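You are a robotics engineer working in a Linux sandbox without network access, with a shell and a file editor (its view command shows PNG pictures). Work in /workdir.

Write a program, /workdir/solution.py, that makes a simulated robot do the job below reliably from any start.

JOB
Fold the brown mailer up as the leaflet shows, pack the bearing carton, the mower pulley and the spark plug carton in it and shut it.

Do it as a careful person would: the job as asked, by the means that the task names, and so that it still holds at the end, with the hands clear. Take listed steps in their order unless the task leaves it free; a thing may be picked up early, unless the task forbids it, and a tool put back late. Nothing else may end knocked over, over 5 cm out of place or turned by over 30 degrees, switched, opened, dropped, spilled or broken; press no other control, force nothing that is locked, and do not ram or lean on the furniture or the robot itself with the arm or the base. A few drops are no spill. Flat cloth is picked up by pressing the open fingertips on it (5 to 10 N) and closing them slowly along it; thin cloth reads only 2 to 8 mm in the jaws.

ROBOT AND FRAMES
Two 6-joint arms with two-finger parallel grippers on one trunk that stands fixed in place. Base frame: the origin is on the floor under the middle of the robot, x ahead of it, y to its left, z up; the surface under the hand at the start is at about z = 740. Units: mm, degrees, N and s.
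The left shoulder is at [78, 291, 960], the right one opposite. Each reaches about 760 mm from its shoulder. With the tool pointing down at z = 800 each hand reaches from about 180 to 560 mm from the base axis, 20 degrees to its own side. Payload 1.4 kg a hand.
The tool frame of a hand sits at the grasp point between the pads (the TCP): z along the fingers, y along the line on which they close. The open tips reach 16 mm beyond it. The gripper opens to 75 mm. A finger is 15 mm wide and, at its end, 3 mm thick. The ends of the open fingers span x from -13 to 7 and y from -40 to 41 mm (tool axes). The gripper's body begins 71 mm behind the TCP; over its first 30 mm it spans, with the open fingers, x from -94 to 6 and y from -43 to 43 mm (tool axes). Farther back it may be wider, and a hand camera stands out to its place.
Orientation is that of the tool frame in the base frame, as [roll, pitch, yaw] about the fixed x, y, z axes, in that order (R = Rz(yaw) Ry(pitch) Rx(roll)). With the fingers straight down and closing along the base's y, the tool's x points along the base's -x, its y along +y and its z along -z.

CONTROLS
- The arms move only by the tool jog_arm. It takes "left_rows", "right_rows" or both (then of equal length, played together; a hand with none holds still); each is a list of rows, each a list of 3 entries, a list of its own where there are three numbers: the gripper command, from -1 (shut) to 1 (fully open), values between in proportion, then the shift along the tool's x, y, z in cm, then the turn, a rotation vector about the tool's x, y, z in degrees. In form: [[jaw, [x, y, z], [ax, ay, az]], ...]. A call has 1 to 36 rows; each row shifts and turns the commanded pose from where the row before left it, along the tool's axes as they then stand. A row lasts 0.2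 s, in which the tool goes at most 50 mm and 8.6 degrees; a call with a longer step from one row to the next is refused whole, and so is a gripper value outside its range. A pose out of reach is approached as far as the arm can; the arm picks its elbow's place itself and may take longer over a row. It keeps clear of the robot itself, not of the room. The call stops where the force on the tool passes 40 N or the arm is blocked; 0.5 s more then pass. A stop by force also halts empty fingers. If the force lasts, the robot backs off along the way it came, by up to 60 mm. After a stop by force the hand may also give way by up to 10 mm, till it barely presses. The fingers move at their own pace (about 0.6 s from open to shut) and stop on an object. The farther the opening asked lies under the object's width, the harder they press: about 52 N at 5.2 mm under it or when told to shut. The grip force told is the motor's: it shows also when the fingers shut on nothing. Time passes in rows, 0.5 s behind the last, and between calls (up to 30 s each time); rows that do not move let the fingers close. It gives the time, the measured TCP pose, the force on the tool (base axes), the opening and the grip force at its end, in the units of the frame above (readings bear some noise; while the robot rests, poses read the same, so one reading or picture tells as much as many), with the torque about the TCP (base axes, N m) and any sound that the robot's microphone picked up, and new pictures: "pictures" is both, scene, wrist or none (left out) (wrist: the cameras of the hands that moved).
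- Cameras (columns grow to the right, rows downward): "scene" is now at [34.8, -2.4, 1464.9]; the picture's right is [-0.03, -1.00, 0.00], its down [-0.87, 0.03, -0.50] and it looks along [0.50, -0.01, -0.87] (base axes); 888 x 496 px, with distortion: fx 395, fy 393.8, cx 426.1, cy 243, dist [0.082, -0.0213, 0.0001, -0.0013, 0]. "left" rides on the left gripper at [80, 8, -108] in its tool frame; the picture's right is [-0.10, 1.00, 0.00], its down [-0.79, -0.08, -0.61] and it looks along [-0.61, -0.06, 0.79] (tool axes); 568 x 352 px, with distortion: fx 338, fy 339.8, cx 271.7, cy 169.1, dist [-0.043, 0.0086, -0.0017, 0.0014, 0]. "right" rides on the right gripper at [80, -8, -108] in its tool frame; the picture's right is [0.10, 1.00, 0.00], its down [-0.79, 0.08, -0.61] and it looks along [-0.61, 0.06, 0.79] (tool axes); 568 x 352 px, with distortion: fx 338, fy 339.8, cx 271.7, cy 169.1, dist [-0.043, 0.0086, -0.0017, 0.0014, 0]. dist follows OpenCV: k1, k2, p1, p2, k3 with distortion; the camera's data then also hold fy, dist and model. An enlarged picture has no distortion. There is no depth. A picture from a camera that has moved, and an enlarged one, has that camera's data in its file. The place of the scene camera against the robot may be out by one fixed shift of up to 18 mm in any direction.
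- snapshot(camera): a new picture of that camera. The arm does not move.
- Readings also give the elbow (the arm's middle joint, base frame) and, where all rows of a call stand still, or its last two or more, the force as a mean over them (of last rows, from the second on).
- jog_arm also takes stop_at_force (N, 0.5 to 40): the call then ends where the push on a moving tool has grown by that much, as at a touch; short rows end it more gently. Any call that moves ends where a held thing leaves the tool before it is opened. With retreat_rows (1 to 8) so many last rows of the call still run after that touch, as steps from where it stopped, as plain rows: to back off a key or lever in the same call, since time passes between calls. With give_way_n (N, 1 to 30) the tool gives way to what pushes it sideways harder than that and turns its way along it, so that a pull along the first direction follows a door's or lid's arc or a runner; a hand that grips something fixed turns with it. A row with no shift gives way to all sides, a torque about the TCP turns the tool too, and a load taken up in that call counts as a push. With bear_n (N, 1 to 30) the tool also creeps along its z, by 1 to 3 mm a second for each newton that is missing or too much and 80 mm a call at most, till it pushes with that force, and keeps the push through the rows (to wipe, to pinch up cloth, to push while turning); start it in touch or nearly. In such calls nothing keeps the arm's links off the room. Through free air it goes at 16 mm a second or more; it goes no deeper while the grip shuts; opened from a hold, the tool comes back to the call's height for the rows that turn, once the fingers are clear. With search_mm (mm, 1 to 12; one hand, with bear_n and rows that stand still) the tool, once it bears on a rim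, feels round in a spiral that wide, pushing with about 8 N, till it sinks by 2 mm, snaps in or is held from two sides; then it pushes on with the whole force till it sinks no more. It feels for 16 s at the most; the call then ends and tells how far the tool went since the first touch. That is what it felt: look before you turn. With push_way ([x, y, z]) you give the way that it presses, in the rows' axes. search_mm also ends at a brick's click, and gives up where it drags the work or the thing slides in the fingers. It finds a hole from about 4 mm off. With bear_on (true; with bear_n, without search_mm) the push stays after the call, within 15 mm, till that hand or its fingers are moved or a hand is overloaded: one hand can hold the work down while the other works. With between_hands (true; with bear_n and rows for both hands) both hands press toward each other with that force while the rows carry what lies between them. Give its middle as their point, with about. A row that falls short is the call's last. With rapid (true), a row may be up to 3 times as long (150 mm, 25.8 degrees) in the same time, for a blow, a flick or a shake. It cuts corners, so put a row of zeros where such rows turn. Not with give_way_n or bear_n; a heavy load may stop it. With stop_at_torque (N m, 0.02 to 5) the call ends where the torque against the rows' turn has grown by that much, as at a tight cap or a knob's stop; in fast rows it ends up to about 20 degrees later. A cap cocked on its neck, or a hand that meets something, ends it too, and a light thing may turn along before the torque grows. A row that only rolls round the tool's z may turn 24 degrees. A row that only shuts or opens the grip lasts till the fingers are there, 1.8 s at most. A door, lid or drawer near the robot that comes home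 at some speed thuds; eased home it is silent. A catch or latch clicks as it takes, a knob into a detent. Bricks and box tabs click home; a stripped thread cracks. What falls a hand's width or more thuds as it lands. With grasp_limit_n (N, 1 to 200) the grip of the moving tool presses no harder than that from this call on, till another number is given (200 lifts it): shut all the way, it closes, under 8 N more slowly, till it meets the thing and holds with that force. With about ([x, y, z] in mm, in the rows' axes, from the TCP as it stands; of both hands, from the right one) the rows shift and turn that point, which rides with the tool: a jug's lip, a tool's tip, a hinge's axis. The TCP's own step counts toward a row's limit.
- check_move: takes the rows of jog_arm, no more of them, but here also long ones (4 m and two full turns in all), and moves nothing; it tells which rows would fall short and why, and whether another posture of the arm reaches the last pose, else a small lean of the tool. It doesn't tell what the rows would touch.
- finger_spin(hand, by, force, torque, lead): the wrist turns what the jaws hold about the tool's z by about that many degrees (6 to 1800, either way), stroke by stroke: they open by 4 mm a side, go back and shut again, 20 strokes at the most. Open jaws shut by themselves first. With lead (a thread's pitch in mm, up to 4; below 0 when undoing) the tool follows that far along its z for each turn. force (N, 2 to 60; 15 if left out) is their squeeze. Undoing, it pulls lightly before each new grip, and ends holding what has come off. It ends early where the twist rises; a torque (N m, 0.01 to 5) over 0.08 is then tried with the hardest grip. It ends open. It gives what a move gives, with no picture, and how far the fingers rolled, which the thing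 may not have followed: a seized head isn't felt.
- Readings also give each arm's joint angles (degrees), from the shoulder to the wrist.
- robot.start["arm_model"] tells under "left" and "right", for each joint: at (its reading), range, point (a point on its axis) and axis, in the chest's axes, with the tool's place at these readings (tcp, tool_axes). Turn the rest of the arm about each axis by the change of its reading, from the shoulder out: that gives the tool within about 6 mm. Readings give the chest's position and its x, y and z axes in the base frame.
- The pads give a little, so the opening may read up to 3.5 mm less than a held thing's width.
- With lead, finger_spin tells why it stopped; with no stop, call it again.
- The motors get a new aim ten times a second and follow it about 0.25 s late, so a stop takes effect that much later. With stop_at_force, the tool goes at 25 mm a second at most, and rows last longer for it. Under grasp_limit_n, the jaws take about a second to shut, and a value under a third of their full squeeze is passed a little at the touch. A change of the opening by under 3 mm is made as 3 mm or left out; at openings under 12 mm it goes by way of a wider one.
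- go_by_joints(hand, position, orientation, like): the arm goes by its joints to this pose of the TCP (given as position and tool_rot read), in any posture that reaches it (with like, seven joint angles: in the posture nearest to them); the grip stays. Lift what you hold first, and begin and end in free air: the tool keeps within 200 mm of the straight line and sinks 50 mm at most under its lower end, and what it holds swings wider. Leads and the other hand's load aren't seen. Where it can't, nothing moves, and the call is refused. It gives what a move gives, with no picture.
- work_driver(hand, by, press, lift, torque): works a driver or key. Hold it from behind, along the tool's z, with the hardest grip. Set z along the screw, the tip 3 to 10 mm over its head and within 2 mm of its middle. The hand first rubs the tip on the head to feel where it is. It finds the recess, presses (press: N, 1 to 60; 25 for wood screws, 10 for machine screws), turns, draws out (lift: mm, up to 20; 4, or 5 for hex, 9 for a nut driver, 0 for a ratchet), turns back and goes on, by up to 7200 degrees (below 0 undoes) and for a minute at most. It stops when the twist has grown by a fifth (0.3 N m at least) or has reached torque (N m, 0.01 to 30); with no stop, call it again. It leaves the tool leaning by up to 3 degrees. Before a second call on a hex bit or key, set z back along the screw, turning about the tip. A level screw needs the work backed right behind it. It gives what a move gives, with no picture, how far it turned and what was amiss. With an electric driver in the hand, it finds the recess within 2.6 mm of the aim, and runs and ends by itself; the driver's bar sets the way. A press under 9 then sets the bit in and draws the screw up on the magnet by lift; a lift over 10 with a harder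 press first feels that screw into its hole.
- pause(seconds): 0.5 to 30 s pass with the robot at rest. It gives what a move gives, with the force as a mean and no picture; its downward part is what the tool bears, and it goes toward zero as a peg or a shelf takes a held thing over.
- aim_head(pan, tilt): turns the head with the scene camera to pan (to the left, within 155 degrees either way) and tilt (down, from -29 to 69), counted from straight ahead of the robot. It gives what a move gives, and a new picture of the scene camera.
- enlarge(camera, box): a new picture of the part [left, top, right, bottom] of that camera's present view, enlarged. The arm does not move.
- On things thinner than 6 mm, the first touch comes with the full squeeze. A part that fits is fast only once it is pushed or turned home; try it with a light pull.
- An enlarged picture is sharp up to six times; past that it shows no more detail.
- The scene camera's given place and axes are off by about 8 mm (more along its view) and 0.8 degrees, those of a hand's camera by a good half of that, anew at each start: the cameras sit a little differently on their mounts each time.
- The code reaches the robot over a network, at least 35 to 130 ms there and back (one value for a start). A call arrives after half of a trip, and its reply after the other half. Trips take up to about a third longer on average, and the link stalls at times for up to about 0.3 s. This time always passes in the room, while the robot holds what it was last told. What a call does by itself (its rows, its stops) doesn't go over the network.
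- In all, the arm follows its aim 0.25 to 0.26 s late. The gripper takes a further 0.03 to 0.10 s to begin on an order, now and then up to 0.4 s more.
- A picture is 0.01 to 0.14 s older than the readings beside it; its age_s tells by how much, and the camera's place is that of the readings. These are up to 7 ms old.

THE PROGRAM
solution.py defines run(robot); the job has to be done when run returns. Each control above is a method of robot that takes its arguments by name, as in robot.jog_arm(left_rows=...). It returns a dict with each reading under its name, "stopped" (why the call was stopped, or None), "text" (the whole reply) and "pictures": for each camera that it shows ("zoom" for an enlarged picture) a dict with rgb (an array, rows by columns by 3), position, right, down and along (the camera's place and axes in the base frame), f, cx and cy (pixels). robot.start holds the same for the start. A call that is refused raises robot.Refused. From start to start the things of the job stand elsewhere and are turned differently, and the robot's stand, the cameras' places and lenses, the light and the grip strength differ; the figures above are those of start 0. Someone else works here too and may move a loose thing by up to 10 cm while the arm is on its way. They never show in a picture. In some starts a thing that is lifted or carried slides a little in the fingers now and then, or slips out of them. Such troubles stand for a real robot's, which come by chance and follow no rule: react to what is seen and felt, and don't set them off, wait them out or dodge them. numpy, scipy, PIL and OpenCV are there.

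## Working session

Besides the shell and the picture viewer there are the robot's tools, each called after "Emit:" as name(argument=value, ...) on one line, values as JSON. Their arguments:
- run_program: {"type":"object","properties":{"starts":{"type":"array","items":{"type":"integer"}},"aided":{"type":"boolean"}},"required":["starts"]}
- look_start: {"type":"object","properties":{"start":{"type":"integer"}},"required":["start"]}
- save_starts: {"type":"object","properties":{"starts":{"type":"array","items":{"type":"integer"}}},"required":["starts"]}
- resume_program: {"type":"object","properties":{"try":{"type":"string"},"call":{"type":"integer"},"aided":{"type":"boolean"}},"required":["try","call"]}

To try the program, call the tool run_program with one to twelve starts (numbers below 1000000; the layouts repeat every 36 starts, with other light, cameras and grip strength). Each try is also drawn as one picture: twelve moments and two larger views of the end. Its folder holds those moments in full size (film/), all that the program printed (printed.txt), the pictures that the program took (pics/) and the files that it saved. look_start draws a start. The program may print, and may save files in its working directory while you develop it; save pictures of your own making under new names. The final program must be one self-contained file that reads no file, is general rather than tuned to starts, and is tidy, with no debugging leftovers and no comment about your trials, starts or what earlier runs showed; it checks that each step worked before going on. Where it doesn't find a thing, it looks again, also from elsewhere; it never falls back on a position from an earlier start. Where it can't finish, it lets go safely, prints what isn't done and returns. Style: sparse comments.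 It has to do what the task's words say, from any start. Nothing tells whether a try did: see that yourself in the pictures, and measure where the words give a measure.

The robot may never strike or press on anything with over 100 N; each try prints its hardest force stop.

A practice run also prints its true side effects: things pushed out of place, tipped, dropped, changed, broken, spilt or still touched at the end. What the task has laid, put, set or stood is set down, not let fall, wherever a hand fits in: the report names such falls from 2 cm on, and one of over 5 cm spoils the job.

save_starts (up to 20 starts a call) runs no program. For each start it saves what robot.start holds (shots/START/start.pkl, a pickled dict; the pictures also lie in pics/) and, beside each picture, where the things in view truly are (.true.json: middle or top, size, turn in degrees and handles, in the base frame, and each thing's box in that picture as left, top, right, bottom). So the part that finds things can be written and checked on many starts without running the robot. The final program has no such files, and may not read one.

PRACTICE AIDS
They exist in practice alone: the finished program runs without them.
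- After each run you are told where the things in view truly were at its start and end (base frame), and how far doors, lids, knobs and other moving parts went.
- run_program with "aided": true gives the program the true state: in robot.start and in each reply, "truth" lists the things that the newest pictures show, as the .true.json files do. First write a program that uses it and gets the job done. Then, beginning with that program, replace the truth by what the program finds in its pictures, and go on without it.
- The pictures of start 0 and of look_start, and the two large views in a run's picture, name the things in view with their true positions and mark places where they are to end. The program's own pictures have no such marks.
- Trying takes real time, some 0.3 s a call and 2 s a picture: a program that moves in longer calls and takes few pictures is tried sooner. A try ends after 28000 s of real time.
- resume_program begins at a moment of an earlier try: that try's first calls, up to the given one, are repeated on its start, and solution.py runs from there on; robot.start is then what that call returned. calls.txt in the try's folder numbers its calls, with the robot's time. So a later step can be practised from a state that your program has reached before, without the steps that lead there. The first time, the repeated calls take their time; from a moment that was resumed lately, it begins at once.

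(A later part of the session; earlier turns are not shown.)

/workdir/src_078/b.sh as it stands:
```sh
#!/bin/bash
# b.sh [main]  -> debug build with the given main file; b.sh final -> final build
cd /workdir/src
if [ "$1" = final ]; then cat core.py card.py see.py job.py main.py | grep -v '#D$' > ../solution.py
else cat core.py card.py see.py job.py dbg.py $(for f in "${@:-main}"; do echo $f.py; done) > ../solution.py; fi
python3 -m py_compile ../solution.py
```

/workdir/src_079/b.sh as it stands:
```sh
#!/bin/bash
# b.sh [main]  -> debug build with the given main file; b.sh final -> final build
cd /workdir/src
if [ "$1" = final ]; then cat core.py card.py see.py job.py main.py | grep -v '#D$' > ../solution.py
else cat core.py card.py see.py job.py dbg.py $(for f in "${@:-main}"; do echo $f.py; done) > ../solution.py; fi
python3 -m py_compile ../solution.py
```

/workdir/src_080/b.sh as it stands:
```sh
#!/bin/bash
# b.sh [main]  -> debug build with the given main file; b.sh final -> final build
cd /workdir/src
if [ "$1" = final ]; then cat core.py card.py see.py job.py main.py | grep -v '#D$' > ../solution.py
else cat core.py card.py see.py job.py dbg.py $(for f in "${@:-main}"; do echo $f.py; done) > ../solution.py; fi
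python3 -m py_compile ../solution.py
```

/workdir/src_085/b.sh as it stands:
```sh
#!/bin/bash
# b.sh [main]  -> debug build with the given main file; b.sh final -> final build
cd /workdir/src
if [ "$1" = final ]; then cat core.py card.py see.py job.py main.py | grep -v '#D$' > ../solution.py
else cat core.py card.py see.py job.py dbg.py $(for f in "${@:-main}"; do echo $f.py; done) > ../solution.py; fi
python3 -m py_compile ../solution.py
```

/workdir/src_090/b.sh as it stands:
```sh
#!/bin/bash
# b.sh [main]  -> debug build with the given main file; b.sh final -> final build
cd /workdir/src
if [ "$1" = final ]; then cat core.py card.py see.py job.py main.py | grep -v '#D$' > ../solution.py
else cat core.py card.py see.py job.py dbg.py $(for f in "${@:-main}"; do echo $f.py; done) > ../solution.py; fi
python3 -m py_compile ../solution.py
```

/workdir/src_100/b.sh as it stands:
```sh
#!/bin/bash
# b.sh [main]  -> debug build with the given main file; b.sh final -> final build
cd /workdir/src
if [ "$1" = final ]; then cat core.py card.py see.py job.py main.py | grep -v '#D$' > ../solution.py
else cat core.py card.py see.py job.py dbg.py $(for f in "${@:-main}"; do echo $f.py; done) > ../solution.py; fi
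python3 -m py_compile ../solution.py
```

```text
truly, parts that move: brown mailer front wall turns from 90 (shut) to 0 (open) degrees: 0 at the start, -3 to 150.6 on the way, 89.2 at the end; brown mailer right front ear turns from 90 (shut) to 0 (open) degrees: -0 at the start, -33.9 to 151.1 on the way, 89.6 at the end; brown mailer right outer wall turns from 90 (shut) to 0 (open) degrees: 0 at the start, -1.6 to 90.4 on the way, 89.6 at the end; brown mailer right wall top turns from 90 (shut) to 0 (open) degrees: 0 at the start, -0.1 to 99.4 on the way, 92.9 at the end; brown mailer right inner wall turns from 90 (shut) to 0 (open) degrees: 0 at the start, 0 to 110.1 on the way, 86.5 at the end; brown mailer left front ear turns from 90 (shut) to 0 (open) degrees: -0 at the start, -33.2 to 150.8 on the way, 89.6 at the end; brown mailer back wall turns from 90 (shut) to 0 (open) degrees: -0 at the start, -1.9 to 150.5 on the way, 91.1 at the end; brown mailer right back ear turns from 90 (shut) to 0 (open) degrees: 0 at the start, -32.9 to 144 on the way, 89.6 at the end
DONE

start 67: the program ran to its end; ended at 1097 s after 695 calls; force stops 0; side effects: none; picture: runs/100_start67/film.png
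truly, at the start (base frame, mm): brown mailer middle [373.0, 25.0, 741.0], turned -37.0 degrees; bearing carton middle [322.0, 375.0, 748.0], turned 141.0 degrees; brown mailer inside top [375.0, 28.0, 743.0], turned -37.0 degrees; mower pulley middle [301.0, -269.0, 748.0], turned -42.0 degrees; spark plug carton middle [382.0, 455.0, 749.0], turned 171.0 degrees; brown mailer front wall middle [313.0, -55.0, 741.0], turned to 0.0 degrees (shut 90.0, open 0.0); brown mailer left front ear middle [206.0, 28.0, 741.0], turned to -0.0 degrees (shut 90.0, open 0.0); brown mailer left outer wall middle [260.0, 111.0, 741.0], turned to 0.0 degrees (shut 90.0, open 0.0); brown mailer left back ear middle [325.0, 185.0, 741.0], turned to 0.0 degrees (shut 90.0, open 0.0); brown mailer left lid wing middle [396.0, 258.0, 741.0], turned to 0.0 degrees (shut 90.0, open 0.0); brown mailer right front ear middle [421.0, -135.0, 741.0], turned to -0.0 degrees (shut 90.0, open 0.0); brown mailer left wall top middle [230.0, 133.0, 741.0], turned to 0.0 degrees (shut 90.0, open 0.0); brown mailer left inner wall middle [202.0, 155.0, 741.0], turned to 0.0 degrees (shut 90.0, open 0.0); brown mailer right outer wall middle [486.0, -61.0, 741.0], turned to 0.0 degrees (shut 90.0, open 0.0); brown mailer back wall middle [434.0, 105.0, 741.0], turned to -0.0 degrees (shut 90.0, open 0.0); brown mailer right wall top middle [516.0, -83.0, 741.0], turned to 0.0 degrees (shut 90.0, open 0.0)
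truly, at the end (base frame, mm): brown mailer middle [421.0, 3.0, 741.0], turned -77.0 degrees; bearing carton middle [414.0, 44.0, 751.0], turned 103.0 degrees; brown mailer left wall top middle [398.0, 105.0, 809.0], turned to 86.9 degrees (shut 90.0, open 0.0); brown mailer left outer wall middle [397.0, 109.0, 775.0], turned to 89.6 degrees (shut 90.0, open 0.0); brown mailer right wall top middle [445.0, -100.0, 809.0], turned to 88.7 degrees (shut 90.0, open 0.0); brown mailer left inner wall middle [399.0, 102.0, 776.0], turned to 92.5 degrees (shut 90.0, open 0.0); brown mailer left front ear middle [362.0, 97.0, 774.0], turned to 89.6 degrees (shut 90.0, open 0.0); brown mailer right front ear middle [409.0, -108.0, 774.0], turned to 89.6 degrees (shut 90.0, open 0.0); brown mailer left lid wing middle [401.0, 92.0, 782.0], turned to 103.2 degrees (shut 90.0, open 0.0); brown mailer right outer wall middle [445.0, -103.0, 775.0], turned to 89.6 degrees (shut 90.0, open 0.0); brown mailer right inner wall middle [444.0, -96.0, 776.0], turned to 90.7 degrees (shut 90.0, open 0.0); brown mailer right lid wing middle [441.0, -86.0, 782.0], turned to 102.8 degrees (shut 90.0, open 0.0); brown mailer lid middle [421.0, 3.0, 806.0], turned to 90.9 degrees (shut 90.0, open 0.0); brown mailer front wall middle [356.0, -12.0, 775.0], turned to 89.2 degrees (shut 90.0, open 0.0); brown mailer tuck flap middle [359.0, -11.0, 774.0], turned to 88.7 degrees (shut 90.0, open 0.0); brown mailer back wall middle [485.0, 17.0, 775.0], turned to 91.1 degrees (shut 90.0, open 0.0)
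truly, parts that move: brown mailer front wall turns from 90 (shut) to 0 (open) degrees: 0 at the start, -3.4 to 150.6 on the way, 89.2 at the end; brown mailer left front ear turns from 90 (shut) to 0 (open) degrees: -0 at the start, -33.6 to 150.2 on the way, 89.6 at the end; brown mailer left outer wall turns from 90 (shut) to 0 (open) degrees: 0 at the start, -3.6 to 90.4 on the way, 89.6 at the end; brown mailer left back ear turns from 90 (shut) to 0 (open) degrees: 0 at the start, -33.1 to 144.5 on the way, 89.6 at the end; brown mailer left lid wing turns from 90 (shut) to 0 (open) degrees: 0 at the start, -16.2 to 172 on the way, 103.2 at the end; brown mailer right front ear turns from 90 (shut) to 0 (open) degrees: -0 at the start, -34.2 to 150.4 on the way, 89.6 at the end; brown mailer left wall top turns from 90 (shut) to 0 (open) degrees: 0 at the start, -0.1 to 99.5 on the way, 86.9 at the end; brown mailer left inner wall turns from 90 (shut) to 0 (open) degrees: 0 at the start, 0 to 110.3 on the way, 92.5 at the end
DONE
```

```bash
cd /workdir; grep -h anchor runs/100_*/log.txt | awk '{print $2,$3,$4}' | sort | uniq -c | sort -rn | head -12; grep -c anchor runs/100_*/log.txt | cut -d: -f2 | tr '\n' ' '; grep -h ">>" runs/100_*/log.txt | sed 's/[0-9.]\+/N/g' | sort | uniq -c | cut -c1-150; tail -qn1 runs/100_*/log.txt | cut -c1-80; grep -c "missed\|again" runs/100_*/log.txt | cut -d: -f2 | tr '\n' ' '
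```

```text
      2 r 9,2 3,0
      2 l 9,1 3,1
      2 l 11,3 3,1
      2 l 10,3 2,0
      2 l 10,1 2,0
      1 r 9,2 2,1
      1 r 9,2 2,0
      1 r 9,1 6,1
      1 r 14,3 6,1
      1 r 12,2 1,0
      1 r 11,3 3,1
      1 r 11,3 2,0
3 3 4 2 3 3 3 3 3 2 1 2      24  >> heard: click, click
     26  >> stopped in row N (left hand): the held thing left the tool
     27  >> stopped in row N (right hand): the held thing left the tool
  items spark 1,-7,12 bearing -43,4,11 mower 44,0,11
  items spark 1,-7,12 bearing -48,3,11 mower 46,5,11
  items spark 1,-12,12 bearing -45,2,11 mower 43,0,11
  items spark 2,-6,12 bearing -40,4,11 mower 46,1,11
  items spark -2,-10,12 bearing -46,4,11 mower 44,-1,11
  items spark -2,-8,12 bearing -45,2,11 mower 41,0,11
  items spark 3,-4,12 bearing -42,1,11 mower 46,-2,11
  items spark 1,-1,12 bearing -45,6,11 mower 46,1,11
  items spark 0,-6,12 bearing -47,4,11 mower 46,2,11
  items spark -1,-5,12 bearing -45,4,11 mower 42,1,11
  items spark 0,-6,12 bearing -44,2,11 mower 42,-1,11
  items spark 1,-3,12 bearing -42,2,11 mower 47,2,11
0 0 0 0 0 0 0 0 0 0 0 0 
```

```bash
cd /workdir; src/b.sh final; rm -rf src_101; cp -r src src_101; cp solution.py final_101.py; wc -l solution.py; grep -n "print(\|open(\|note(\|truth\|self.where\|self.seen" solution.py; grep -n " # " solution.py | grep -v -- "-----"; awk 'length>130' solution.py | wc -l; ls runs | sed 's/.*start//' | sort -un | tr '\n' ' '
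```

```text
1614 solution.py
1612:            print(f'Stopped: {trouble}. Not done:', ', '.join(name for name, _ in STEPS[i:]))
1614:    print('The mailer is folded, packed and shut.')
438:        # Colours are told by how they differ from the green table's, whatever the light.
607:        # The leaflet and the robot are as pale as the pulley, but much larger.
1253:        # The tabs drag on the floor; the inner finger has to rise as it shuts, or they jam.
2
0 1 2 3 4 5 6 7 8 9 11 12 13 18 20 21 22 23 24 25 26 27 28 29 30 31 39 40 42 43 45 46 49 50 51 52 53 55 56 57 58 59 60 61 62 63 64 65 67 72 73 74 75 77 80 83 84 85 90 108 109 110 112 113 114 115 117 118 120 121 
```

Emit:
run_program(starts=[146,151,154,158,159,160,161,163,32,33,34,35])

```text
start 146: the program ran to its end; ended at 1014 s after 529 calls; force stops 0; side effects: none; picture: runs/101_start146/film.png
truly, at the start (base frame, mm): brown mailer middle [371.0, -79.0, 741.0], turned -80.0 degrees; bearing carton middle [492.0, 233.0, 748.0], turned -120.0 degrees; brown mailer inside top [375.0, -79.0, 743.0], turned -80.0 degrees; mower pulley middle [397.0, -492.0, 748.0], turned -57.0 degrees; spark plug carton middle [383.0, 245.0, 749.0], turned 13.0 degrees; brown mailer left wall top middle [341.0, 97.0, 741.0], turned to 0.0 degrees (shut 90.0, open 0.0); brown mailer left inner wall middle [335.0, 133.0, 741.0], turned to 0.0 degrees (shut 90.0, open 0.0); brown mailer left outer wall middle [347.0, 61.0, 741.0], turned to 0.0 degrees (shut 90.0, open 0.0); brown mailer left front ear middle [251.0, 37.0, 741.0], turned to -0.0 degrees (shut 90.0, open 0.0); brown mailer left back ear middle [446.0, 70.0, 741.0], turned to 0.0 degrees (shut 90.0, open 0.0); brown mailer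 right front ear middle [297.0, -229.0, 741.0], turned to -0.0 degrees (shut 90.0, open 0.0); brown mailer front wall middle [273.0, -96.0, 741.0], turned to 0.0 degrees (shut 90.0, open 0.0); brown mailer right outer wall middle [396.0, -219.0, 741.0], turned to 0.0 degrees (shut 90.0, open 0.0); brown mailer right wall top middle [402.0, -256.0, 741.0], turned to 0.0 degrees (shut 90.0, open 0.0); brown mailer right inner wall middle [408.0, -291.0, 741.0], turned to 0.0 degrees (shut 90.0, open 0.0); brown mailer back wall middle [470.0, -62.0, 741.0], turned to -0.0 degrees (shut 90.0, open 0.0)
truly, at the end (base frame, mm): brown mailer middle [408.0, 1.0, 741.0], turned -74.0 degrees; bearing carton middle [401.0, 46.0, 751.0], turned -164.0 degrees; brown mailer left wall top middle [380.0, 102.0, 808.0], turned to 90.8 degrees (shut 90.0, open 0.0); brown mailer right wall top middle [436.0, -100.0, 809.0], turned to 88.5 degrees (shut 90.0, open 0.0); brown mailer right front ear middle [400.0, -110.0, 774.0], turned to 89.6 degrees (shut 90.0, open 0.0); brown mailer left outer wall middle [379.0, 106.0, 775.0], turned to 89.6 degrees (shut 90.0, open 0.0); brown mailer left inner wall middle [381.0, 99.0, 775.0], turned to 88.6 degrees (shut 90.0, open 0.0); brown mailer left front ear middle [344.0, 92.0, 774.0], turned to 89.6 degrees (shut 90.0, open 0.0); brown mailer left lid wing middle [383.0, 89.0, 782.0], turned to 103.2 degrees (shut 90.0, open 0.0); brown mailer right outer wall middle [437.0, -104.0, 775.0], turned to 89.6 degrees (shut 90.0, open 0.0); brown mailer right inner wall middle [435.0, -97.0, 776.0], turned to 90.9 degrees (shut 90.0, open 0.0); brown mailer right lid wing middle [432.0, -87.0, 782.0], turned to 103.1 degrees (shut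 90.0, open 0.0); brown mailer front wall middle [343.0, -17.0, 775.0], turned to 89.2 degrees (shut 90.0, open 0.0); brown mailer tuck flap middle [346.0, -16.0, 774.0], turned to 88.7 degrees (shut 90.0, open 0.0); brown mailer lid middle [408.0, 1.0, 806.0], turned to 90.9 degrees (shut 90.0, open 0.0); brown mailer back wall middle [471.0, 19.0, 775.0], turned to 91.1 degrees (shut 90.0, open 0.0)
truly, parts that move: brown mailer left wall top turns from 90 (shut) to 0 (open) degrees: 0 at the start, -0.1 to 99.7 on the way, 90.8 at the end; brown mailer left inner wall turns from 90 (shut) to 0 (open) degrees: 0 at the start, 0 to 109.7 on the way, 88.6 at the end; brown mailer left outer wall turns from 90 (shut) to 0 (open) degrees: 0 at the start, -2 to 90.4 on the way, 89.6 at the end; brown mailer left front ear turns from 90 (shut) to 0 (open) degrees: -0 at the start, -33.1 to 151.3 on the way, 89.6 at the end; brown mailer left back ear turns from 90 (shut) to 0 (open) degrees: 0 at the start, -31.7 to 144.3 on the way, 89.6 at the end; brown mailer right front ear turns from 90 (shut) to 0 (open) degrees: -0 at the start, -34.4 to 150.7 on the way, 89.6 at the end; brown mailer front wall turns from 90 (shut) to 0 (open) degrees: 0 at the start, -3.3 to 150.6 on the way, 89.2 at the end; brown mailer right outer wall turns from 90 (shut) to 0 (open) degrees: 0 at the start, -3 to 90.4 on the way, 89.6 at the end
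The mailer is folded, packed and shut.

start 151: the program ran to its end; ended at 986 s after 540 calls; force stops 0; side effects: none; picture: runs/101_start151/film.png
truly, at the start (base frame, mm): brown mailer middle [367.0, -46.0, 741.0], turned -90.0 degrees; bearing carton middle [418.0, 270.0, 748.0], turned 34.0 degrees; brown mailer inside top [371.0, -46.0, 743.0], turned -90.0 degrees; mower pulley middle [452.0, -342.0, 748.0], turned -23.0 degrees; spark plug carton middle [492.0, 403.0, 749.0], turned -170.0 degrees; brown mailer front wall middle [268.0, -45.0, 741.0], turned to 0.0 degrees (shut 90.0, open 0.0); brown mailer right outer wall middle [367.0, -188.0, 741.0], turned to 0.0 degrees (shut 90.0, open 0.0); brown mailer right front ear middle [268.0, -180.0, 741.0], turned to -0.0 degrees (shut 90.0, open 0.0); brown mailer back wall middle [467.0, -46.0, 741.0], turned to -0.0 degrees (shut 90.0, open 0.0); brown mailer right wall top middle [366.0, -225.0, 741.0], turned to 0.0 degrees (shut 90.0, open 0.0); brown mailer left front ear middle [269.0, 90.0, 741.0], turned to -0.0 degrees (shut 90.0, open 0.0); brown mailer left inner wall middle [368.0, 169.0, 741.0], turned to 0.0 degrees (shut 90.0, open 0.0); brown mailer left wall top middle [368.0, 133.0, 741.0], turned to 0.0 degrees (shut 90.0, open 0.0); brown mailer right back ear middle [465.0, -181.0, 741.0], turned to 0.0 degrees (shut 90.0, open 0.0); brown mailer left outer wall middle [368.0, 96.0, 741.0], turned to 0.0 degrees (shut 90.0, open 0.0); brown mailer right inner wall middle [366.0, -261.0, 741.0], turned to 0.0 degrees (shut 90.0, open 0.0)
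truly, at the end (base frame, mm): brown mailer middle [405.0, 8.0, 741.0], turned -78.0 degrees; bearing carton middle [396.0, 52.0, 751.0], turned 12.0 degrees; brown mailer left wall top middle [383.0, 111.0, 808.0], turned to 92.8 degrees (shut 90.0, open 0.0); brown mailer right wall top middle [426.0, -95.0, 809.0], turned to 88.5 degrees (shut 90.0, open 0.0); brown mailer right front ear middle [389.0, -102.0, 774.0], turned to 89.6 degrees (shut 90.0, open 0.0); brown mailer left outer wall middle [383.0, 115.0, 775.0], turned to 89.6 degrees (shut 90.0, open 0.0); brown mailer left front ear middle [347.0, 104.0, 774.0], turned to 89.6 degrees (shut 90.0, open 0.0); brown mailer left inner wall middle [384.0, 108.0, 775.0], turned to 86.5 degrees (shut 90.0, open 0.0); brown mailer right outer wall middle [426.0, -98.0, 775.0], turned to 89.6 degrees (shut 90.0, open 0.0); brown mailer left lid wing middle [386.0, 98.0, 782.0], turned to 103.2 degrees (shut 90.0, open 0.0); brown mailer right inner wall middle [425.0, -91.0, 776.0], turned to 90.8 degrees (shut 90.0, open 0.0); brown mailer right lid wing middle [423.0, -81.0, 782.0], turned to 102.8 degrees (shut 90.0, open 0.0); brown mailer front wall middle [339.0, -5.0, 775.0], turned to 89.2 degrees (shut 90.0, open 0.0); brown mailer tuck flap middle [342.0, -5.0, 774.0], turned to 88.7 degrees (shut 90.0, open 0.0); brown mailer lid middle [405.0, 8.0, 806.0], turned to 90.9 degrees (shut 90.0, open 0.0); brown mailer back wall middle [469.0, 21.0, 775.0], turned to 91.1 degrees (shut 90.0, open 0.0)
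truly, parts that move: brown mailer front wall turns from 90 (shut) to 0 (open) degrees: 0 at the start, -3.7 to 150.5 on the way, 89.2 at the end; brown mailer right outer wall turns from 90 (shut) to 0 (open) degrees: 0 at the start, -1.6 to 90.4 on the way, 89.6 at the end; brown mailer right front ear turns from 90 (shut) to 0 (open) degrees: -0 at the start, -34 to 151.1 on the way, 89.6 at the end; brown mailer back wall turns from 90 (shut) to 0 (open) degrees: -0 at the start, -1.4 to 127.7 on the way, 91.1 at the end; brown mailer right wall top turns from 90 (shut) to 0 (open) degrees: 0 at the start, -0.1 to 99.1 on the way, 88.5 at the end; brown mailer left front ear turns from 90 (shut) to 0 (open) degrees: -0 at the start, -32.4 to 151.2 on the way, 89.6 at the end; brown mailer left inner wall turns from 90 (shut) to 0 (open) degrees: 0 at the start, 0 to 108.8 on the way, 86.5 at the end; brown mailer left wall top turns from 90 (shut) to 0 (open) degrees: 0 at the start, -0.1 to 99.5 on the way, 92.8 at the end
The mailer is folded, packed and shut.

start 154: the program ran to its end; ended at 1056 s after 565 calls; force stops 0; side effects: none; picture: runs/101_start154/film.png
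truly, at the start (base frame, mm): brown mailer middle [404.0, 58.0, 741.0], turned -77.0 degrees; bearing carton middle [528.0, 290.0, 748.0], turned -109.0 degrees; brown mailer inside top [408.0, 59.0, 743.0], turned -77.0 degrees; mower pulley middle [612.0, -262.0, 748.0], turned 143.0 degrees; spark plug carton middle [437.0, 425.0, 749.0], turned -170.0 degrees; brown mailer left wall top middle [365.0, 232.0, 741.0], turned to 0.0 degrees (shut 90.0, open 0.0); brown mailer left outer wall middle [373.0, 196.0, 741.0], turned to 0.0 degrees (shut 90.0, open 0.0); brown mailer left inner wall middle [357.0, 268.0, 741.0], turned to 0.0 degrees (shut 90.0, open 0.0); brown mailer left front ear middle [278.0, 168.0, 741.0], turned to -0.0 degrees (shut 90.0, open 0.0); brown mailer right front ear middle [337.0, -96.0, 741.0], turned to -0.0 degrees (shut 90.0, open 0.0); brown mailer front wall middle [307.0, 36.0, 741.0], turned to 0.0 degrees (shut 90.0, open 0.0); brown mailer left back ear middle [471.0, 211.0, 741.0], turned to 0.0 degrees (shut 90.0, open 0.0); brown mailer right outer wall middle [435.0, -81.0, 741.0], turned to 0.0 degrees (shut 90.0, open 0.0); brown mailer right wall top middle [443.0, -117.0, 741.0], turned to 0.0 degrees (shut 90.0, open 0.0); brown mailer right inner wall middle [451.0, -152.0, 741.0], turned to 0.0 degrees (shut 90.0, open 0.0); brown mailer back wall middle [502.0, 80.0, 741.0], turned to -0.0 degrees (shut 90.0, open 0.0)
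truly, at the end (base frame, mm): brown mailer middle [407.0, 10.0, 741.0], turned -75.0 degrees; bearing carton middle [398.0, 55.0, 751.0], turned -164.0 degrees; brown mailer left wall top middle [380.0, 111.0, 808.0], turned to 92.8 degrees (shut 90.0, open 0.0); brown mailer right wall top middle [435.0, -92.0, 808.0], turned to 92.8 degrees (shut 90.0, open 0.0); brown mailer left outer wall middle [379.0, 115.0, 775.0], turned to 89.6 degrees (shut 90.0, open 0.0); brown mailer right front ear middle [399.0, -101.0, 774.0], turned to 89.6 degrees (shut 90.0, open 0.0); brown mailer left inner wall middle [381.0, 108.0, 775.0], turned to 86.5 degrees (shut 90.0, open 0.0); brown mailer left front ear middle [344.0, 102.0, 774.0], turned to 89.6 degrees (shut 90.0, open 0.0); brown mailer left lid wing middle [384.0, 98.0, 782.0], turned to 103.2 degrees (shut 90.0, open 0.0); brown mailer right outer wall middle [436.0, -95.0, 775.0], turned to 89.6 degrees (shut 90.0, open 0.0); brown mailer right inner wall middle [434.0, -88.0, 775.0], turned to 86.6 degrees (shut 90.0, open 0.0); brown mailer right lid wing middle [431.0, -78.0, 782.0], turned to 103.1 degrees (shut 90.0, open 0.0); brown mailer front wall middle [343.0, -8.0, 775.0], turned to 89.2 degrees (shut 90.0, open 0.0); brown mailer tuck flap middle [346.0, -7.0, 774.0], turned to 88.7 degrees (shut 90.0, open 0.0); brown mailer lid middle [408.0, 10.0, 806.0], turned to 90.9 degrees (shut 90.0, open 0.0); brown mailer back wall middle [471.0, 27.0, 775.0], turned to 91.1 degrees (shut 90.0, open 0.0)
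truly, parts that move: brown mailer left wall top turns from 90 (shut) to 0 (open) degrees: 0 at the start, -0.1 to 99.6 on the way, 92.8 at the end; brown mailer left outer wall turns from 90 (shut) to 0 (open) degrees: 0 at the start, -1.9 to 90.4 on the way, 89.6 at the end; brown mailer left inner wall turns from 90 (shut) to 0 (open) degrees: 0 at the start, 0 to 109.7 on the way, 86.5 at the end; brown mailer left front ear turns from 90 (shut) to 0 (open) degrees: -0 at the start, -33 to 150.4 on the way, 89.6 at the end; brown mailer right front ear turns from 90 (shut) to 0 (open) degrees: -0 at the start, -33.8 to 151.2 on the way, 89.6 at the end; brown mailer front wall turns from 90 (shut) to 0 (open) degrees: 0 at the start, -3.7 to 150.5 on the way, 89.2 at the end; brown mailer left back ear turns from 90 (shut) to 0 (open) degrees: 0 at the start, -33.1 to 146.3 on the way, 89.6 at the end; brown mailer right outer wall turns from 90 (shut) to 0 (open) degrees: 0 at the start, -0.1 to 90.4 on the way, 89.6 at the end
The mailer is folded, packed and shut.

start 158: the program ran to its end; ended at 1015 s after 567 calls; force stops 0; side effects: none; picture: runs/101_start158/film.png
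truly, at the start (base frame, mm): brown mailer middle [404.0, 30.0, 741.0], turned -103.0 degrees; bearing carton middle [528.0, 395.0, 748.0], turned 25.0 degrees; brown mailer inside top [408.0, 29.0, 743.0], turned -103.0 degrees; mower pulley middle [522.0, -257.0, 748.0], turned -150.0 degrees; spark plug carton middle [411.0, 325.0, 749.0], turned 174.0 degrees; brown mailer left front ear middle [339.0, 184.0, 741.0], turned to -0.0 degrees (shut 90.0, open 0.0); brown mailer left wall top middle [445.0, 205.0, 741.0], turned to 0.0 degrees (shut 90.0, open 0.0); brown mailer left outer wall middle [436.0, 169.0, 741.0], turned to 0.0 degrees (shut 90.0, open 0.0); brown mailer left inner wall middle [453.0, 240.0, 741.0], turned to 0.0 degrees (shut 90.0, open 0.0); brown mailer right front ear middle [278.0, -79.0, 741.0], turned to -0.0 degrees (shut 90.0, open 0.0); brown mailer front wall middle [307.0, 53.0, 741.0], turned to 0.0 degrees (shut 90.0, open 0.0); brown mailer right outer wall middle [372.0, -108.0, 741.0], turned to 0.0 degrees (shut 90.0, open 0.0); brown mailer right wall top middle [364.0, -144.0, 741.0], turned to 0.0 degrees (shut 90.0, open 0.0); brown mailer right inner wall middle [356.0, -179.0, 741.0], turned to 0.0 degrees (shut 90.0, open 0.0); brown mailer left back ear middle [531.0, 140.0, 741.0], turned to 0.0 degrees (shut 90.0, open 0.0); brown mailer right back ear middle [470.0, -123.0, 741.0], turned to 0.0 degrees (shut 90.0, open 0.0)
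truly, at the end (base frame, mm): brown mailer middle [417.0, -5.0, 741.0], turned -77.0 degrees; bearing carton middle [408.0, 42.0, 751.0], turned -76.0 degrees; brown mailer left wall top middle [392.0, 97.0, 808.0], turned to 94.1 degrees (shut 90.0, open 0.0); brown mailer right wall top middle [441.0, -107.0, 808.0], turned to 91.8 degrees (shut 90.0, open 0.0); brown mailer right front ear middle [405.0, -116.0, 774.0], turned to 89.6 degrees (shut 90.0, open 0.0); brown mailer left outer wall middle [392.0, 101.0, 775.0], turned to 89.6 degrees (shut 90.0, open 0.0); brown mailer left inner wall middle [393.0, 94.0, 775.0], turned to 85.2 degrees (shut 90.0, open 0.0); brown mailer left front ear middle [357.0, 89.0, 774.0], turned to 89.6 degrees (shut 90.0, open 0.0); brown mailer right outer wall middle [442.0, -110.0, 775.0], turned to 89.6 degrees (shut 90.0, open 0.0); brown mailer left lid wing middle [396.0, 84.0, 782.0], turned to 103.2 degrees (shut 90.0, open 0.0); brown mailer right inner wall middle [440.0, -104.0, 775.0], turned to 87.6 degrees (shut 90.0, open 0.0); brown mailer right lid wing middle [438.0, -94.0, 782.0], turned to 102.8 degrees (shut 90.0, open 0.0); brown mailer front wall middle [352.0, -20.0, 775.0], turned to 89.2 degrees (shut 90.0, open 0.0); brown mailer tuck flap middle [355.0, -20.0, 774.0], turned to 88.7 degrees (shut 90.0, open 0.0); brown mailer lid middle [417.0, -5.0, 806.0], turned to 90.9 degrees (shut 90.0, open 0.0); brown mailer back wall middle [481.0, 10.0, 775.0], turned to 91.1 degrees (shut 90.0, open 0.0)
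truly, parts that move: brown mailer left front ear turns from 90 (shut) to 0 (open) degrees: -0 at the start, -32.7 to 150.6 on the way, 89.6 at the end; brown mailer left wall top turns from 90 (shut) to 0 (open) degrees: 0 at the start, -0.2 to 99.5 on the way, 94.1 at the end; brown mailer left outer wall turns from 90 (shut) to 0 (open) degrees: 0 at the start, -4.8 to 90.4 on the way, 89.6 at the end; brown mailer left inner wall turns from 90 (shut) to 0 (open) degrees: 0 at the start, 0 to 104.1 on the way, 85.2 at the end; brown mailer right front ear turns from 90 (shut) to 0 (open) degrees: -0 at the start, -34.2 to 150.3 on the way, 89.6 at the end; brown mailer front wall turns from 90 (shut) to 0 (open) degrees: 0 at the start, -1.6 to 150.5 on the way, 89.2 at the end; brown mailer right outer wall turns from 90 (shut) to 0 (open) degrees: 0 at the start, -1.6 to 90.4 on the way, 89.6 at the end; brown mailer right wall top turns from 90 (shut) to 0 (open) degrees: 0 at the start, -0.6 to 99.4 on the way, 91.8 at the end
The mailer is folded, packed and shut.

start 159: the program ran to its end; ended at 1037 s after 574 calls; force stops 1, the hardest at 40 N; side effects: none; picture: runs/101_start159/film.png
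truly, at the start (base frame, mm): brown mailer middle [438.0, 21.0, 741.0], turned -59.0 degrees; bearing carton middle [467.0, 273.0, 748.0], turned 169.0 degrees; brown mailer inside top [441.0, 23.0, 743.0], turned -59.0 degrees; mower pulley middle [386.0, -269.0, 748.0], turned 143.0 degrees; spark plug carton middle [412.0, 408.0, 749.0], turned 97.0 degrees; brown mailer front wall middle [352.0, -30.0, 741.0], turned to 0.0 degrees (shut 90.0, open 0.0); brown mailer left inner wall middle [328.0, 206.0, 741.0], turned to 0.0 degrees (shut 90.0, open 0.0); brown mailer left wall top middle [346.0, 174.0, 741.0], turned to 0.0 degrees (shut 90.0, open 0.0); brown mailer left front ear middle [284.0, 86.0, 741.0], turned to -0.0 degrees (shut 90.0, open 0.0); brown mailer left outer wall middle [365.0, 143.0, 741.0], turned to 0.0 degrees (shut 90.0, open 0.0); brown mailer left back ear middle [454.0, 187.0, 741.0], turned to 0.0 degrees (shut 90.0, open 0.0); brown mailer right front ear middle [422.0, -146.0, 741.0], turned to -0.0 degrees (shut 90.0, open 0.0); brown mailer left lid wing middle [547.0, 228.0, 741.0], turned to 0.0 degrees (shut 90.0, open 0.0); brown mailer right outer wall middle [510.0, -101.0, 741.0], turned to 0.0 degrees (shut 90.0, open 0.0); brown mailer right wall top middle [529.0, -133.0, 741.0], turned to 0.0 degrees (shut 90.0, open 0.0); brown mailer back wall middle [524.0, 72.0, 741.0], turned to -0.0 degrees (shut 90.0, open 0.0)
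truly, at the end (base frame, mm): brown mailer middle [424.0, -6.0, 741.0], turned -78.0 degrees; bearing carton middle [421.0, 42.0, 751.0], turned 103.0 degrees; brown mailer left wall top middle [402.0, 97.0, 808.0], turned to 90.7 degrees (shut 90.0, open 0.0); brown mailer right wall top middle [446.0, -109.0, 808.0], turned to 91.5 degrees (shut 90.0, open 0.0); brown mailer right front ear middle [410.0, -117.0, 774.0], turned to 89.6 degrees (shut 90.0, open 0.0); brown mailer left outer wall middle [401.0, 100.0, 775.0], turned to 89.6 degrees (shut 90.0, open 0.0); brown mailer left inner wall middle [402.0, 93.0, 775.0], turned to 88.7 degrees (shut 90.0, open 0.0); brown mailer left front ear middle [365.0, 89.0, 774.0], turned to 89.6 degrees (shut 90.0, open 0.0); brown mailer right outer wall middle [447.0, -112.0, 775.0], turned to 89.6 degrees (shut 90.0, open 0.0); brown mailer left lid wing middle [404.0, 83.0, 782.0], turned to 103.2 degrees (shut 90.0, open 0.0); brown mailer right inner wall middle [445.0, -105.0, 775.0], turned to 87.9 degrees (shut 90.0, open 0.0); brown mailer right lid wing middle [443.0, -95.0, 782.0], turned to 103.1 degrees (shut 90.0, open 0.0); brown mailer front wall middle [359.0, -20.0, 775.0], turned to 89.2 degrees (shut 90.0, open 0.0); brown mailer tuck flap middle [361.0, -20.0, 774.0], turned to 88.7 degrees (shut 90.0, open 0.0); brown mailer lid middle [424.0, -6.0, 806.0], turned to 90.9 degrees (shut 90.0, open 0.0); brown mailer back wall middle [488.0, 8.0, 775.0], turned to 91.1 degrees (shut 90.0, open 0.0)
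truly, parts that move: brown mailer front wall turns from 90 (shut) to 0 (open) degrees: 0 at the start, -3.2 to 150.4 on the way, 89.2 at the end; brown mailer left inner wall turns from 90 (shut) to 0 (open) degrees: 0 at the start, 0 to 110 on the way, 88.7 at the end; brown mailer left wall top turns from 90 (shut) to 0 (open) degrees: 0 at the start, -0.1 to 99.6 on the way, 90.7 at the end; brown mailer left front ear turns from 90 (shut) to 0 (open) degrees: -0 at the start, -33.5 to 150.8 on the way, 89.6 at the end; brown mailer left outer wall turns from 90 (shut) to 0 (open) degrees: 0 at the start, -4.1 to 90.4 on the way, 89.6 at the end; brown mailer left back ear turns from 90 (shut) to 0 (open) degrees: 0 at the start, -33.2 to 146.2 on the way, 89.6 at the end; brown mailer right front ear turns from 90 (shut) to 0 (open) degrees: -0 at the start, -33.3 to 151.2 on the way, 89.6 at the end; brown mailer left lid wing turns from 90 (shut) to 0 (open) degrees: 0 at the start, -2.8 to 172 on the way, 103.2 at the end
The mailer is folded, packed and shut.

start 160: the program ran to its end; ended at 1066 s after 603 calls; force stops 0; side effects: none; picture: runs/101_start160/film.png
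truly, at the start (base frame, mm): brown mailer middle [355.0, -42.0, 741.0], turned -92.0 degrees; bearing carton middle [589.0, 314.0, 748.0], turned 68.0 degrees; brown mailer inside top [359.0, -42.0, 743.0], turned -92.0 degrees; mower pulley middle [491.0, -350.0, 748.0], turned 64.0 degrees; spark plug carton middle [554.0, 194.0, 749.0], turned 170.0 degrees; brown mailer right outer wall middle [350.0, -183.0, 741.0], turned to 0.0 degrees (shut 90.0, open 0.0); brown mailer right front ear middle [251.0, -173.0, 741.0], turned to -0.0 degrees (shut 90.0, open 0.0); brown mailer front wall middle [256.0, -38.0, 741.0], turned to 0.0 degrees (shut 90.0, open 0.0); brown mailer right wall top middle [348.0, -220.0, 741.0], turned to 0.0 degrees (shut 90.0, open 0.0); brown mailer right inner wall middle [347.0, -257.0, 741.0], turned to 0.0 degrees (shut 90.0, open 0.0); brown mailer right back ear middle [449.0, -180.0, 741.0], turned to 0.0 degrees (shut 90.0, open 0.0); brown mailer back wall middle [455.0, -46.0, 741.0], turned to -0.0 degrees (shut 90.0, open 0.0); brown mailer left front ear middle [262.0, 97.0, 741.0], turned to -0.0 degrees (shut 90.0, open 0.0); brown mailer left outer wall middle [361.0, 100.0, 741.0], turned to 0.0 degrees (shut 90.0, open 0.0); brown mailer right lid wing middle [550.0, -172.0, 741.0], turned to 0.0 degrees (shut 90.0, open 0.0); brown mailer lid middle [554.0, -49.0, 741.0], turned to -0.0 degrees (shut 90.0, open 0.0)
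truly, at the end (base frame, mm): brown mailer middle [409.0, -7.0, 741.0], turned -76.0 degrees; bearing carton middle [405.0, 36.0, 751.0], turned 14.0 degrees; brown mailer left wall top middle [384.0, 95.0, 809.0], turned to 84.8 degrees (shut 90.0, open 0.0); brown mailer right wall top middle [434.0, -109.0, 808.0], turned to 92.2 degrees (shut 90.0, open 0.0); brown mailer left outer wall middle [383.0, 98.0, 775.0], turned to 89.6 degrees (shut 90.0, open 0.0); brown mailer right front ear middle [398.0, -118.0, 774.0], turned to 89.6 degrees (shut 90.0, open 0.0); brown mailer left inner wall middle [385.0, 91.0, 776.0], turned to 94.6 degrees (shut 90.0, open 0.0); brown mailer left front ear middle [348.0, 86.0, 774.0], turned to 89.6 degrees (shut 90.0, open 0.0); brown mailer left lid wing middle [387.0, 82.0, 782.0], turned to 103.2 degrees (shut 90.0, open 0.0); brown mailer right outer wall middle [435.0, -112.0, 775.0], turned to 89.6 degrees (shut 90.0, open 0.0); brown mailer right inner wall middle [433.0, -106.0, 775.0], turned to 87.2 degrees (shut 90.0, open 0.0); brown mailer right lid wing middle [431.0, -96.0, 782.0], turned to 102.8 degrees (shut 90.0, open 0.0); brown mailer front wall middle [344.0, -23.0, 775.0], turned to 89.2 degrees (shut 90.0, open 0.0); brown mailer tuck flap middle [347.0, -22.0, 774.0], turned to 88.7 degrees (shut 90.0, open 0.0); brown mailer lid middle [409.0, -7.0, 806.0], turned to 90.9 degrees (shut 90.0, open 0.0); brown mailer back wall middle [473.0, 9.0, 775.0], turned to 91.1 degrees (shut 90.0, open 0.0)
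truly, parts that move: brown mailer right outer wall turns from 90 (shut) to 0 (open) degrees: 0 at the start, -2.4 to 90.4 on the way, 89.6 at the end; brown mailer right front ear turns from 90 (shut) to 0 (open) degrees: -0 at the start, -35.5 to 149.9 on the way, 89.6 at the end; brown mailer front wall turns from 90 (shut) to 0 (open) degrees: 0 at the start, 0 to 150.6 on the way, 89.2 at the end; brown mailer right wall top turns from 90 (shut) to 0 (open) degrees: 0 at the start, -0.1 to 99.6 on the way, 92.2 at the end; brown mailer right inner wall turns from 90 (shut) to 0 (open) degrees: 0 at the start, 0 to 110.2 on the way, 87.2 at the end; brown mailer right back ear turns from 90 (shut) to 0 (open) degrees: 0 at the start, -32.2 to 144.8 on the way, 89.6 at the end; brown mailer back wall turns from 90 (shut) to 0 (open) degrees: -0 at the start, -1.9 to 127.2 on the way, 91.1 at the end; brown mailer left front ear turns from 90 (shut) to 0 (open) degrees: -0 at the start, -32.5 to 150.9 on the way, 89.6 at the end
The mailer is folded, packed and shut.

start 161: the program ran to its end; ended at 1050 s after 580 calls; force stops 0; side effects: none; picture: runs/101_start161/film.png
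truly, at the start (base frame, mm): brown mailer middle [331.0, -66.0, 741.0], turned -113.0 degrees; bearing carton middle [303.0, 299.0, 748.0], turned 11.0 degrees; brown mailer inside top [335.0, -67.0, 743.0], turned -113.0 degrees; mower pulley middle [298.0, -400.0, 748.0], turned -26.0 degrees; spark plug carton middle [568.0, 214.0, 749.0], turned 145.0 degrees; brown mailer left front ear middle [294.0, 97.0, 741.0], turned to -0.0 degrees (shut 90.0, open 0.0); brown mailer left outer wall middle [387.0, 65.0, 741.0], turned to 0.0 degrees (shut 90.0, open 0.0); brown mailer right back ear middle [369.0, -229.0, 741.0], turned to 0.0 degrees (shut 90.0, open 0.0); brown mailer left wall top middle [402.0, 99.0, 741.0], turned to 0.0 degrees (shut 90.0, open 0.0); brown mailer right outer wall middle [275.0, -196.0, 741.0], turned to 0.0 degrees (shut 90.0, open 0.0); brown mailer back wall middle [423.0, -105.0, 741.0], turned to -0.0 degrees (shut 90.0, open 0.0); brown mailer left inner wall middle [416.0, 132.0, 741.0], turned to 0.0 degrees (shut 90.0, open 0.0); brown mailer right wall top middle [261.0, -230.0, 741.0], turned to 0.0 degrees (shut 90.0, open 0.0); brown mailer front wall middle [240.0, -26.0, 741.0], turned to 0.0 degrees (shut 90.0, open 0.0); brown mailer right lid wing middle [467.0, -257.0, 741.0], turned to 0.0 degrees (shut 90.0, open 0.0); brown mailer right inner wall middle [246.0, -263.0, 741.0], turned to 0.0 degrees (shut 90.0, open 0.0)
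truly, at the end (base frame, mm): brown mailer middle [400.0, -12.0, 741.0], turned -84.0 degrees; bearing carton middle [399.0, 35.0, 751.0], turned -82.0 degrees; brown mailer left wall top middle [390.0, 93.0, 808.0], turned to 93.4 degrees (shut 90.0, open 0.0); brown mailer right wall top middle [411.0, -117.0, 809.0], turned to 86.2 degrees (shut 90.0, open 0.0); brown mailer left outer wall middle [389.0, 96.0, 775.0], turned to 89.6 degrees (shut 90.0, open 0.0); brown mailer left front ear middle [353.0, 89.0, 774.0], turned to 89.6 degrees (shut 90.0, open 0.0); brown mailer right front ear middle [374.0, -120.0, 774.0], turned to 89.6 degrees (shut 90.0, open 0.0); brown mailer left inner wall middle [390.0, 89.0, 775.0], turned to 86.0 degrees (shut 90.0, open 0.0); brown mailer left lid wing middle [391.0, 79.0, 782.0], turned to 103.2 degrees (shut 90.0, open 0.0); brown mailer right outer wall middle [411.0, -120.0, 775.0], turned to 89.6 degrees (shut 90.0, open 0.0); brown mailer right inner wall middle [411.0, -113.0, 776.0], turned to 93.2 degrees (shut 90.0, open 0.0); brown mailer right lid wing middle [410.0, -103.0, 782.0], turned to 103.1 degrees (shut 90.0, open 0.0); brown mailer lid middle [401.0, -12.0, 806.0], turned to 90.9 degrees (shut 90.0, open 0.0); brown mailer front wall middle [334.0, -19.0, 775.0], turned to 89.2 degrees (shut 90.0, open 0.0); brown mailer tuck flap middle [337.0, -18.0, 774.0], turned to 88.7 degrees (shut 90.0, open 0.0); brown mailer back wall middle [466.0, -5.0, 775.0], turned to 91.1 degrees (shut 90.0, open 0.0)
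truly, parts that move: brown mailer left front ear turns from 90 (shut) to 0 (open) degrees: -0 at the start, -33.6 to 150.7 on the way, 89.6 at the end; brown mailer left outer wall turns from 90 (shut) to 0 (open) degrees: 0 at the start, -6.3 to 90.4 on the way, 89.6 at the end; brown mailer right back ear turns from 90 (shut) to 0 (open) degrees: 0 at the start, -31.8 to 144 on the way, 89.6 at the end; brown mailer left wall top turns from 90 (shut) to 0 (open) degrees: 0 at the start, -0.1 to 99.5 on the way, 93.4 at the end; brown mailer right outer wall turns from 90 (shut) to 0 (open) degrees: 0 at the start, -3.2 to 90.4 on the way, 89.6 at the end; brown mailer back wall turns from 90 (shut) to 0 (open) degrees: -0 at the start, -0.3 to 127.2 on the way, 91.1 at the end; brown mailer left inner wall turns from 90 (shut) to 0 (open) degrees: 0 at the start, 0 to 109.4 on the way, 86 at the end; brown mailer right wall top turns from 90 (shut) to 0 (open) degrees: 0 at the start, -0.1 to 99.4 on the way, 86.2 at the end
The mailer is folded, packed and shut.

start 163: the program ran to its end; ended at 1052 s after 566 calls; force stops 0; side effects: none; picture: runs/101_start163/film.png
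truly, at the start (base frame, mm): brown mailer middle [328.0, 70.0, 741.0], turned -69.0 degrees; bearing carton middle [535.0, 364.0, 748.0], turned -177.0 degrees; brown mailer inside top [332.0, 72.0, 743.0], turned -69.0 degrees; mower pulley middle [418.0, -434.0, 748.0], turned 130.0 degrees; spark plug carton middle [281.0, 415.0, 749.0], turned 180.0 degrees; brown mailer front wall middle [236.0, 34.0, 741.0], turned to 0.0 degrees (shut 90.0, open 0.0); brown mailer right front ear middle [286.0, -92.0, 741.0], turned to -0.0 degrees (shut 90.0, open 0.0); brown mailer left back ear middle [371.0, 232.0, 741.0], turned to 0.0 degrees (shut 90.0, open 0.0); brown mailer left outer wall middle [276.0, 202.0, 741.0], turned to 0.0 degrees (shut 90.0, open 0.0); brown mailer right outer wall middle [380.0, -62.0, 741.0], turned to 0.0 degrees (shut 90.0, open 0.0); brown mailer left wall top middle [263.0, 237.0, 741.0], turned to 0.0 degrees (shut 90.0, open 0.0); brown mailer left inner wall middle [250.0, 270.0, 741.0], turned to 0.0 degrees (shut 90.0, open 0.0); brown mailer right wall top middle [394.0, -96.0, 741.0], turned to 0.0 degrees (shut 90.0, open 0.0); brown mailer right inner wall middle [407.0, -130.0, 741.0], turned to 0.0 degrees (shut 90.0, open 0.0); brown mailer left lid wing middle [470.0, 257.0, 741.0], turned to 0.0 degrees (shut 90.0, open 0.0); brown mailer left front ear middle [187.0, 160.0, 741.0], turned to -0.0 degrees (shut 90.0, open 0.0)
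truly, at the end (base frame, mm): brown mailer middle [415.0, -2.0, 741.0], turned -78.0 degrees; bearing carton middle [410.0, 48.0, 751.0], turned 103.0 degrees; brown mailer left wall top middle [393.0, 101.0, 808.0], turned to 91.6 degrees (shut 90.0, open 0.0); brown mailer right wall top middle [437.0, -105.0, 808.0], turned to 90.6 degrees (shut 90.0, open 0.0); brown mailer right front ear middle [401.0, -112.0, 774.0], turned to 89.6 degrees (shut 90.0, open 0.0); brown mailer left outer wall middle [392.0, 104.0, 775.0], turned to 89.6 degrees (shut 90.0, open 0.0); brown mailer left front ear middle [357.0, 93.0, 774.0], turned to 89.6 degrees (shut 90.0, open 0.0); brown mailer left inner wall middle [393.0, 97.0, 775.0], turned to 87.7 degrees (shut 90.0, open 0.0); brown mailer left lid wing middle [395.0, 87.0, 782.0], turned to 103.2 degrees (shut 90.0, open 0.0); brown mailer right outer wall middle [438.0, -108.0, 775.0], turned to 89.6 degrees (shut 90.0, open 0.0); brown mailer right inner wall middle [436.0, -101.0, 775.0], turned to 88.8 degrees (shut 90.0, open 0.0); brown mailer right lid wing middle [434.0, -91.0, 782.0], turned to 102.7 degrees (shut 90.0, open 0.0); brown mailer front wall middle [349.0, -16.0, 775.0], turned to 89.2 degrees (shut 90.0, open 0.0); brown mailer tuck flap middle [352.0, -15.0, 774.0], turned to 88.7 degrees (shut 90.0, open 0.0); brown mailer lid middle [415.0, -2.0, 806.0], turned to 90.9 degrees (shut 90.0, open 0.0); brown mailer back wall middle [479.0, 12.0, 775.0], turned to 91.1 degrees (shut 90.0, open 0.0)
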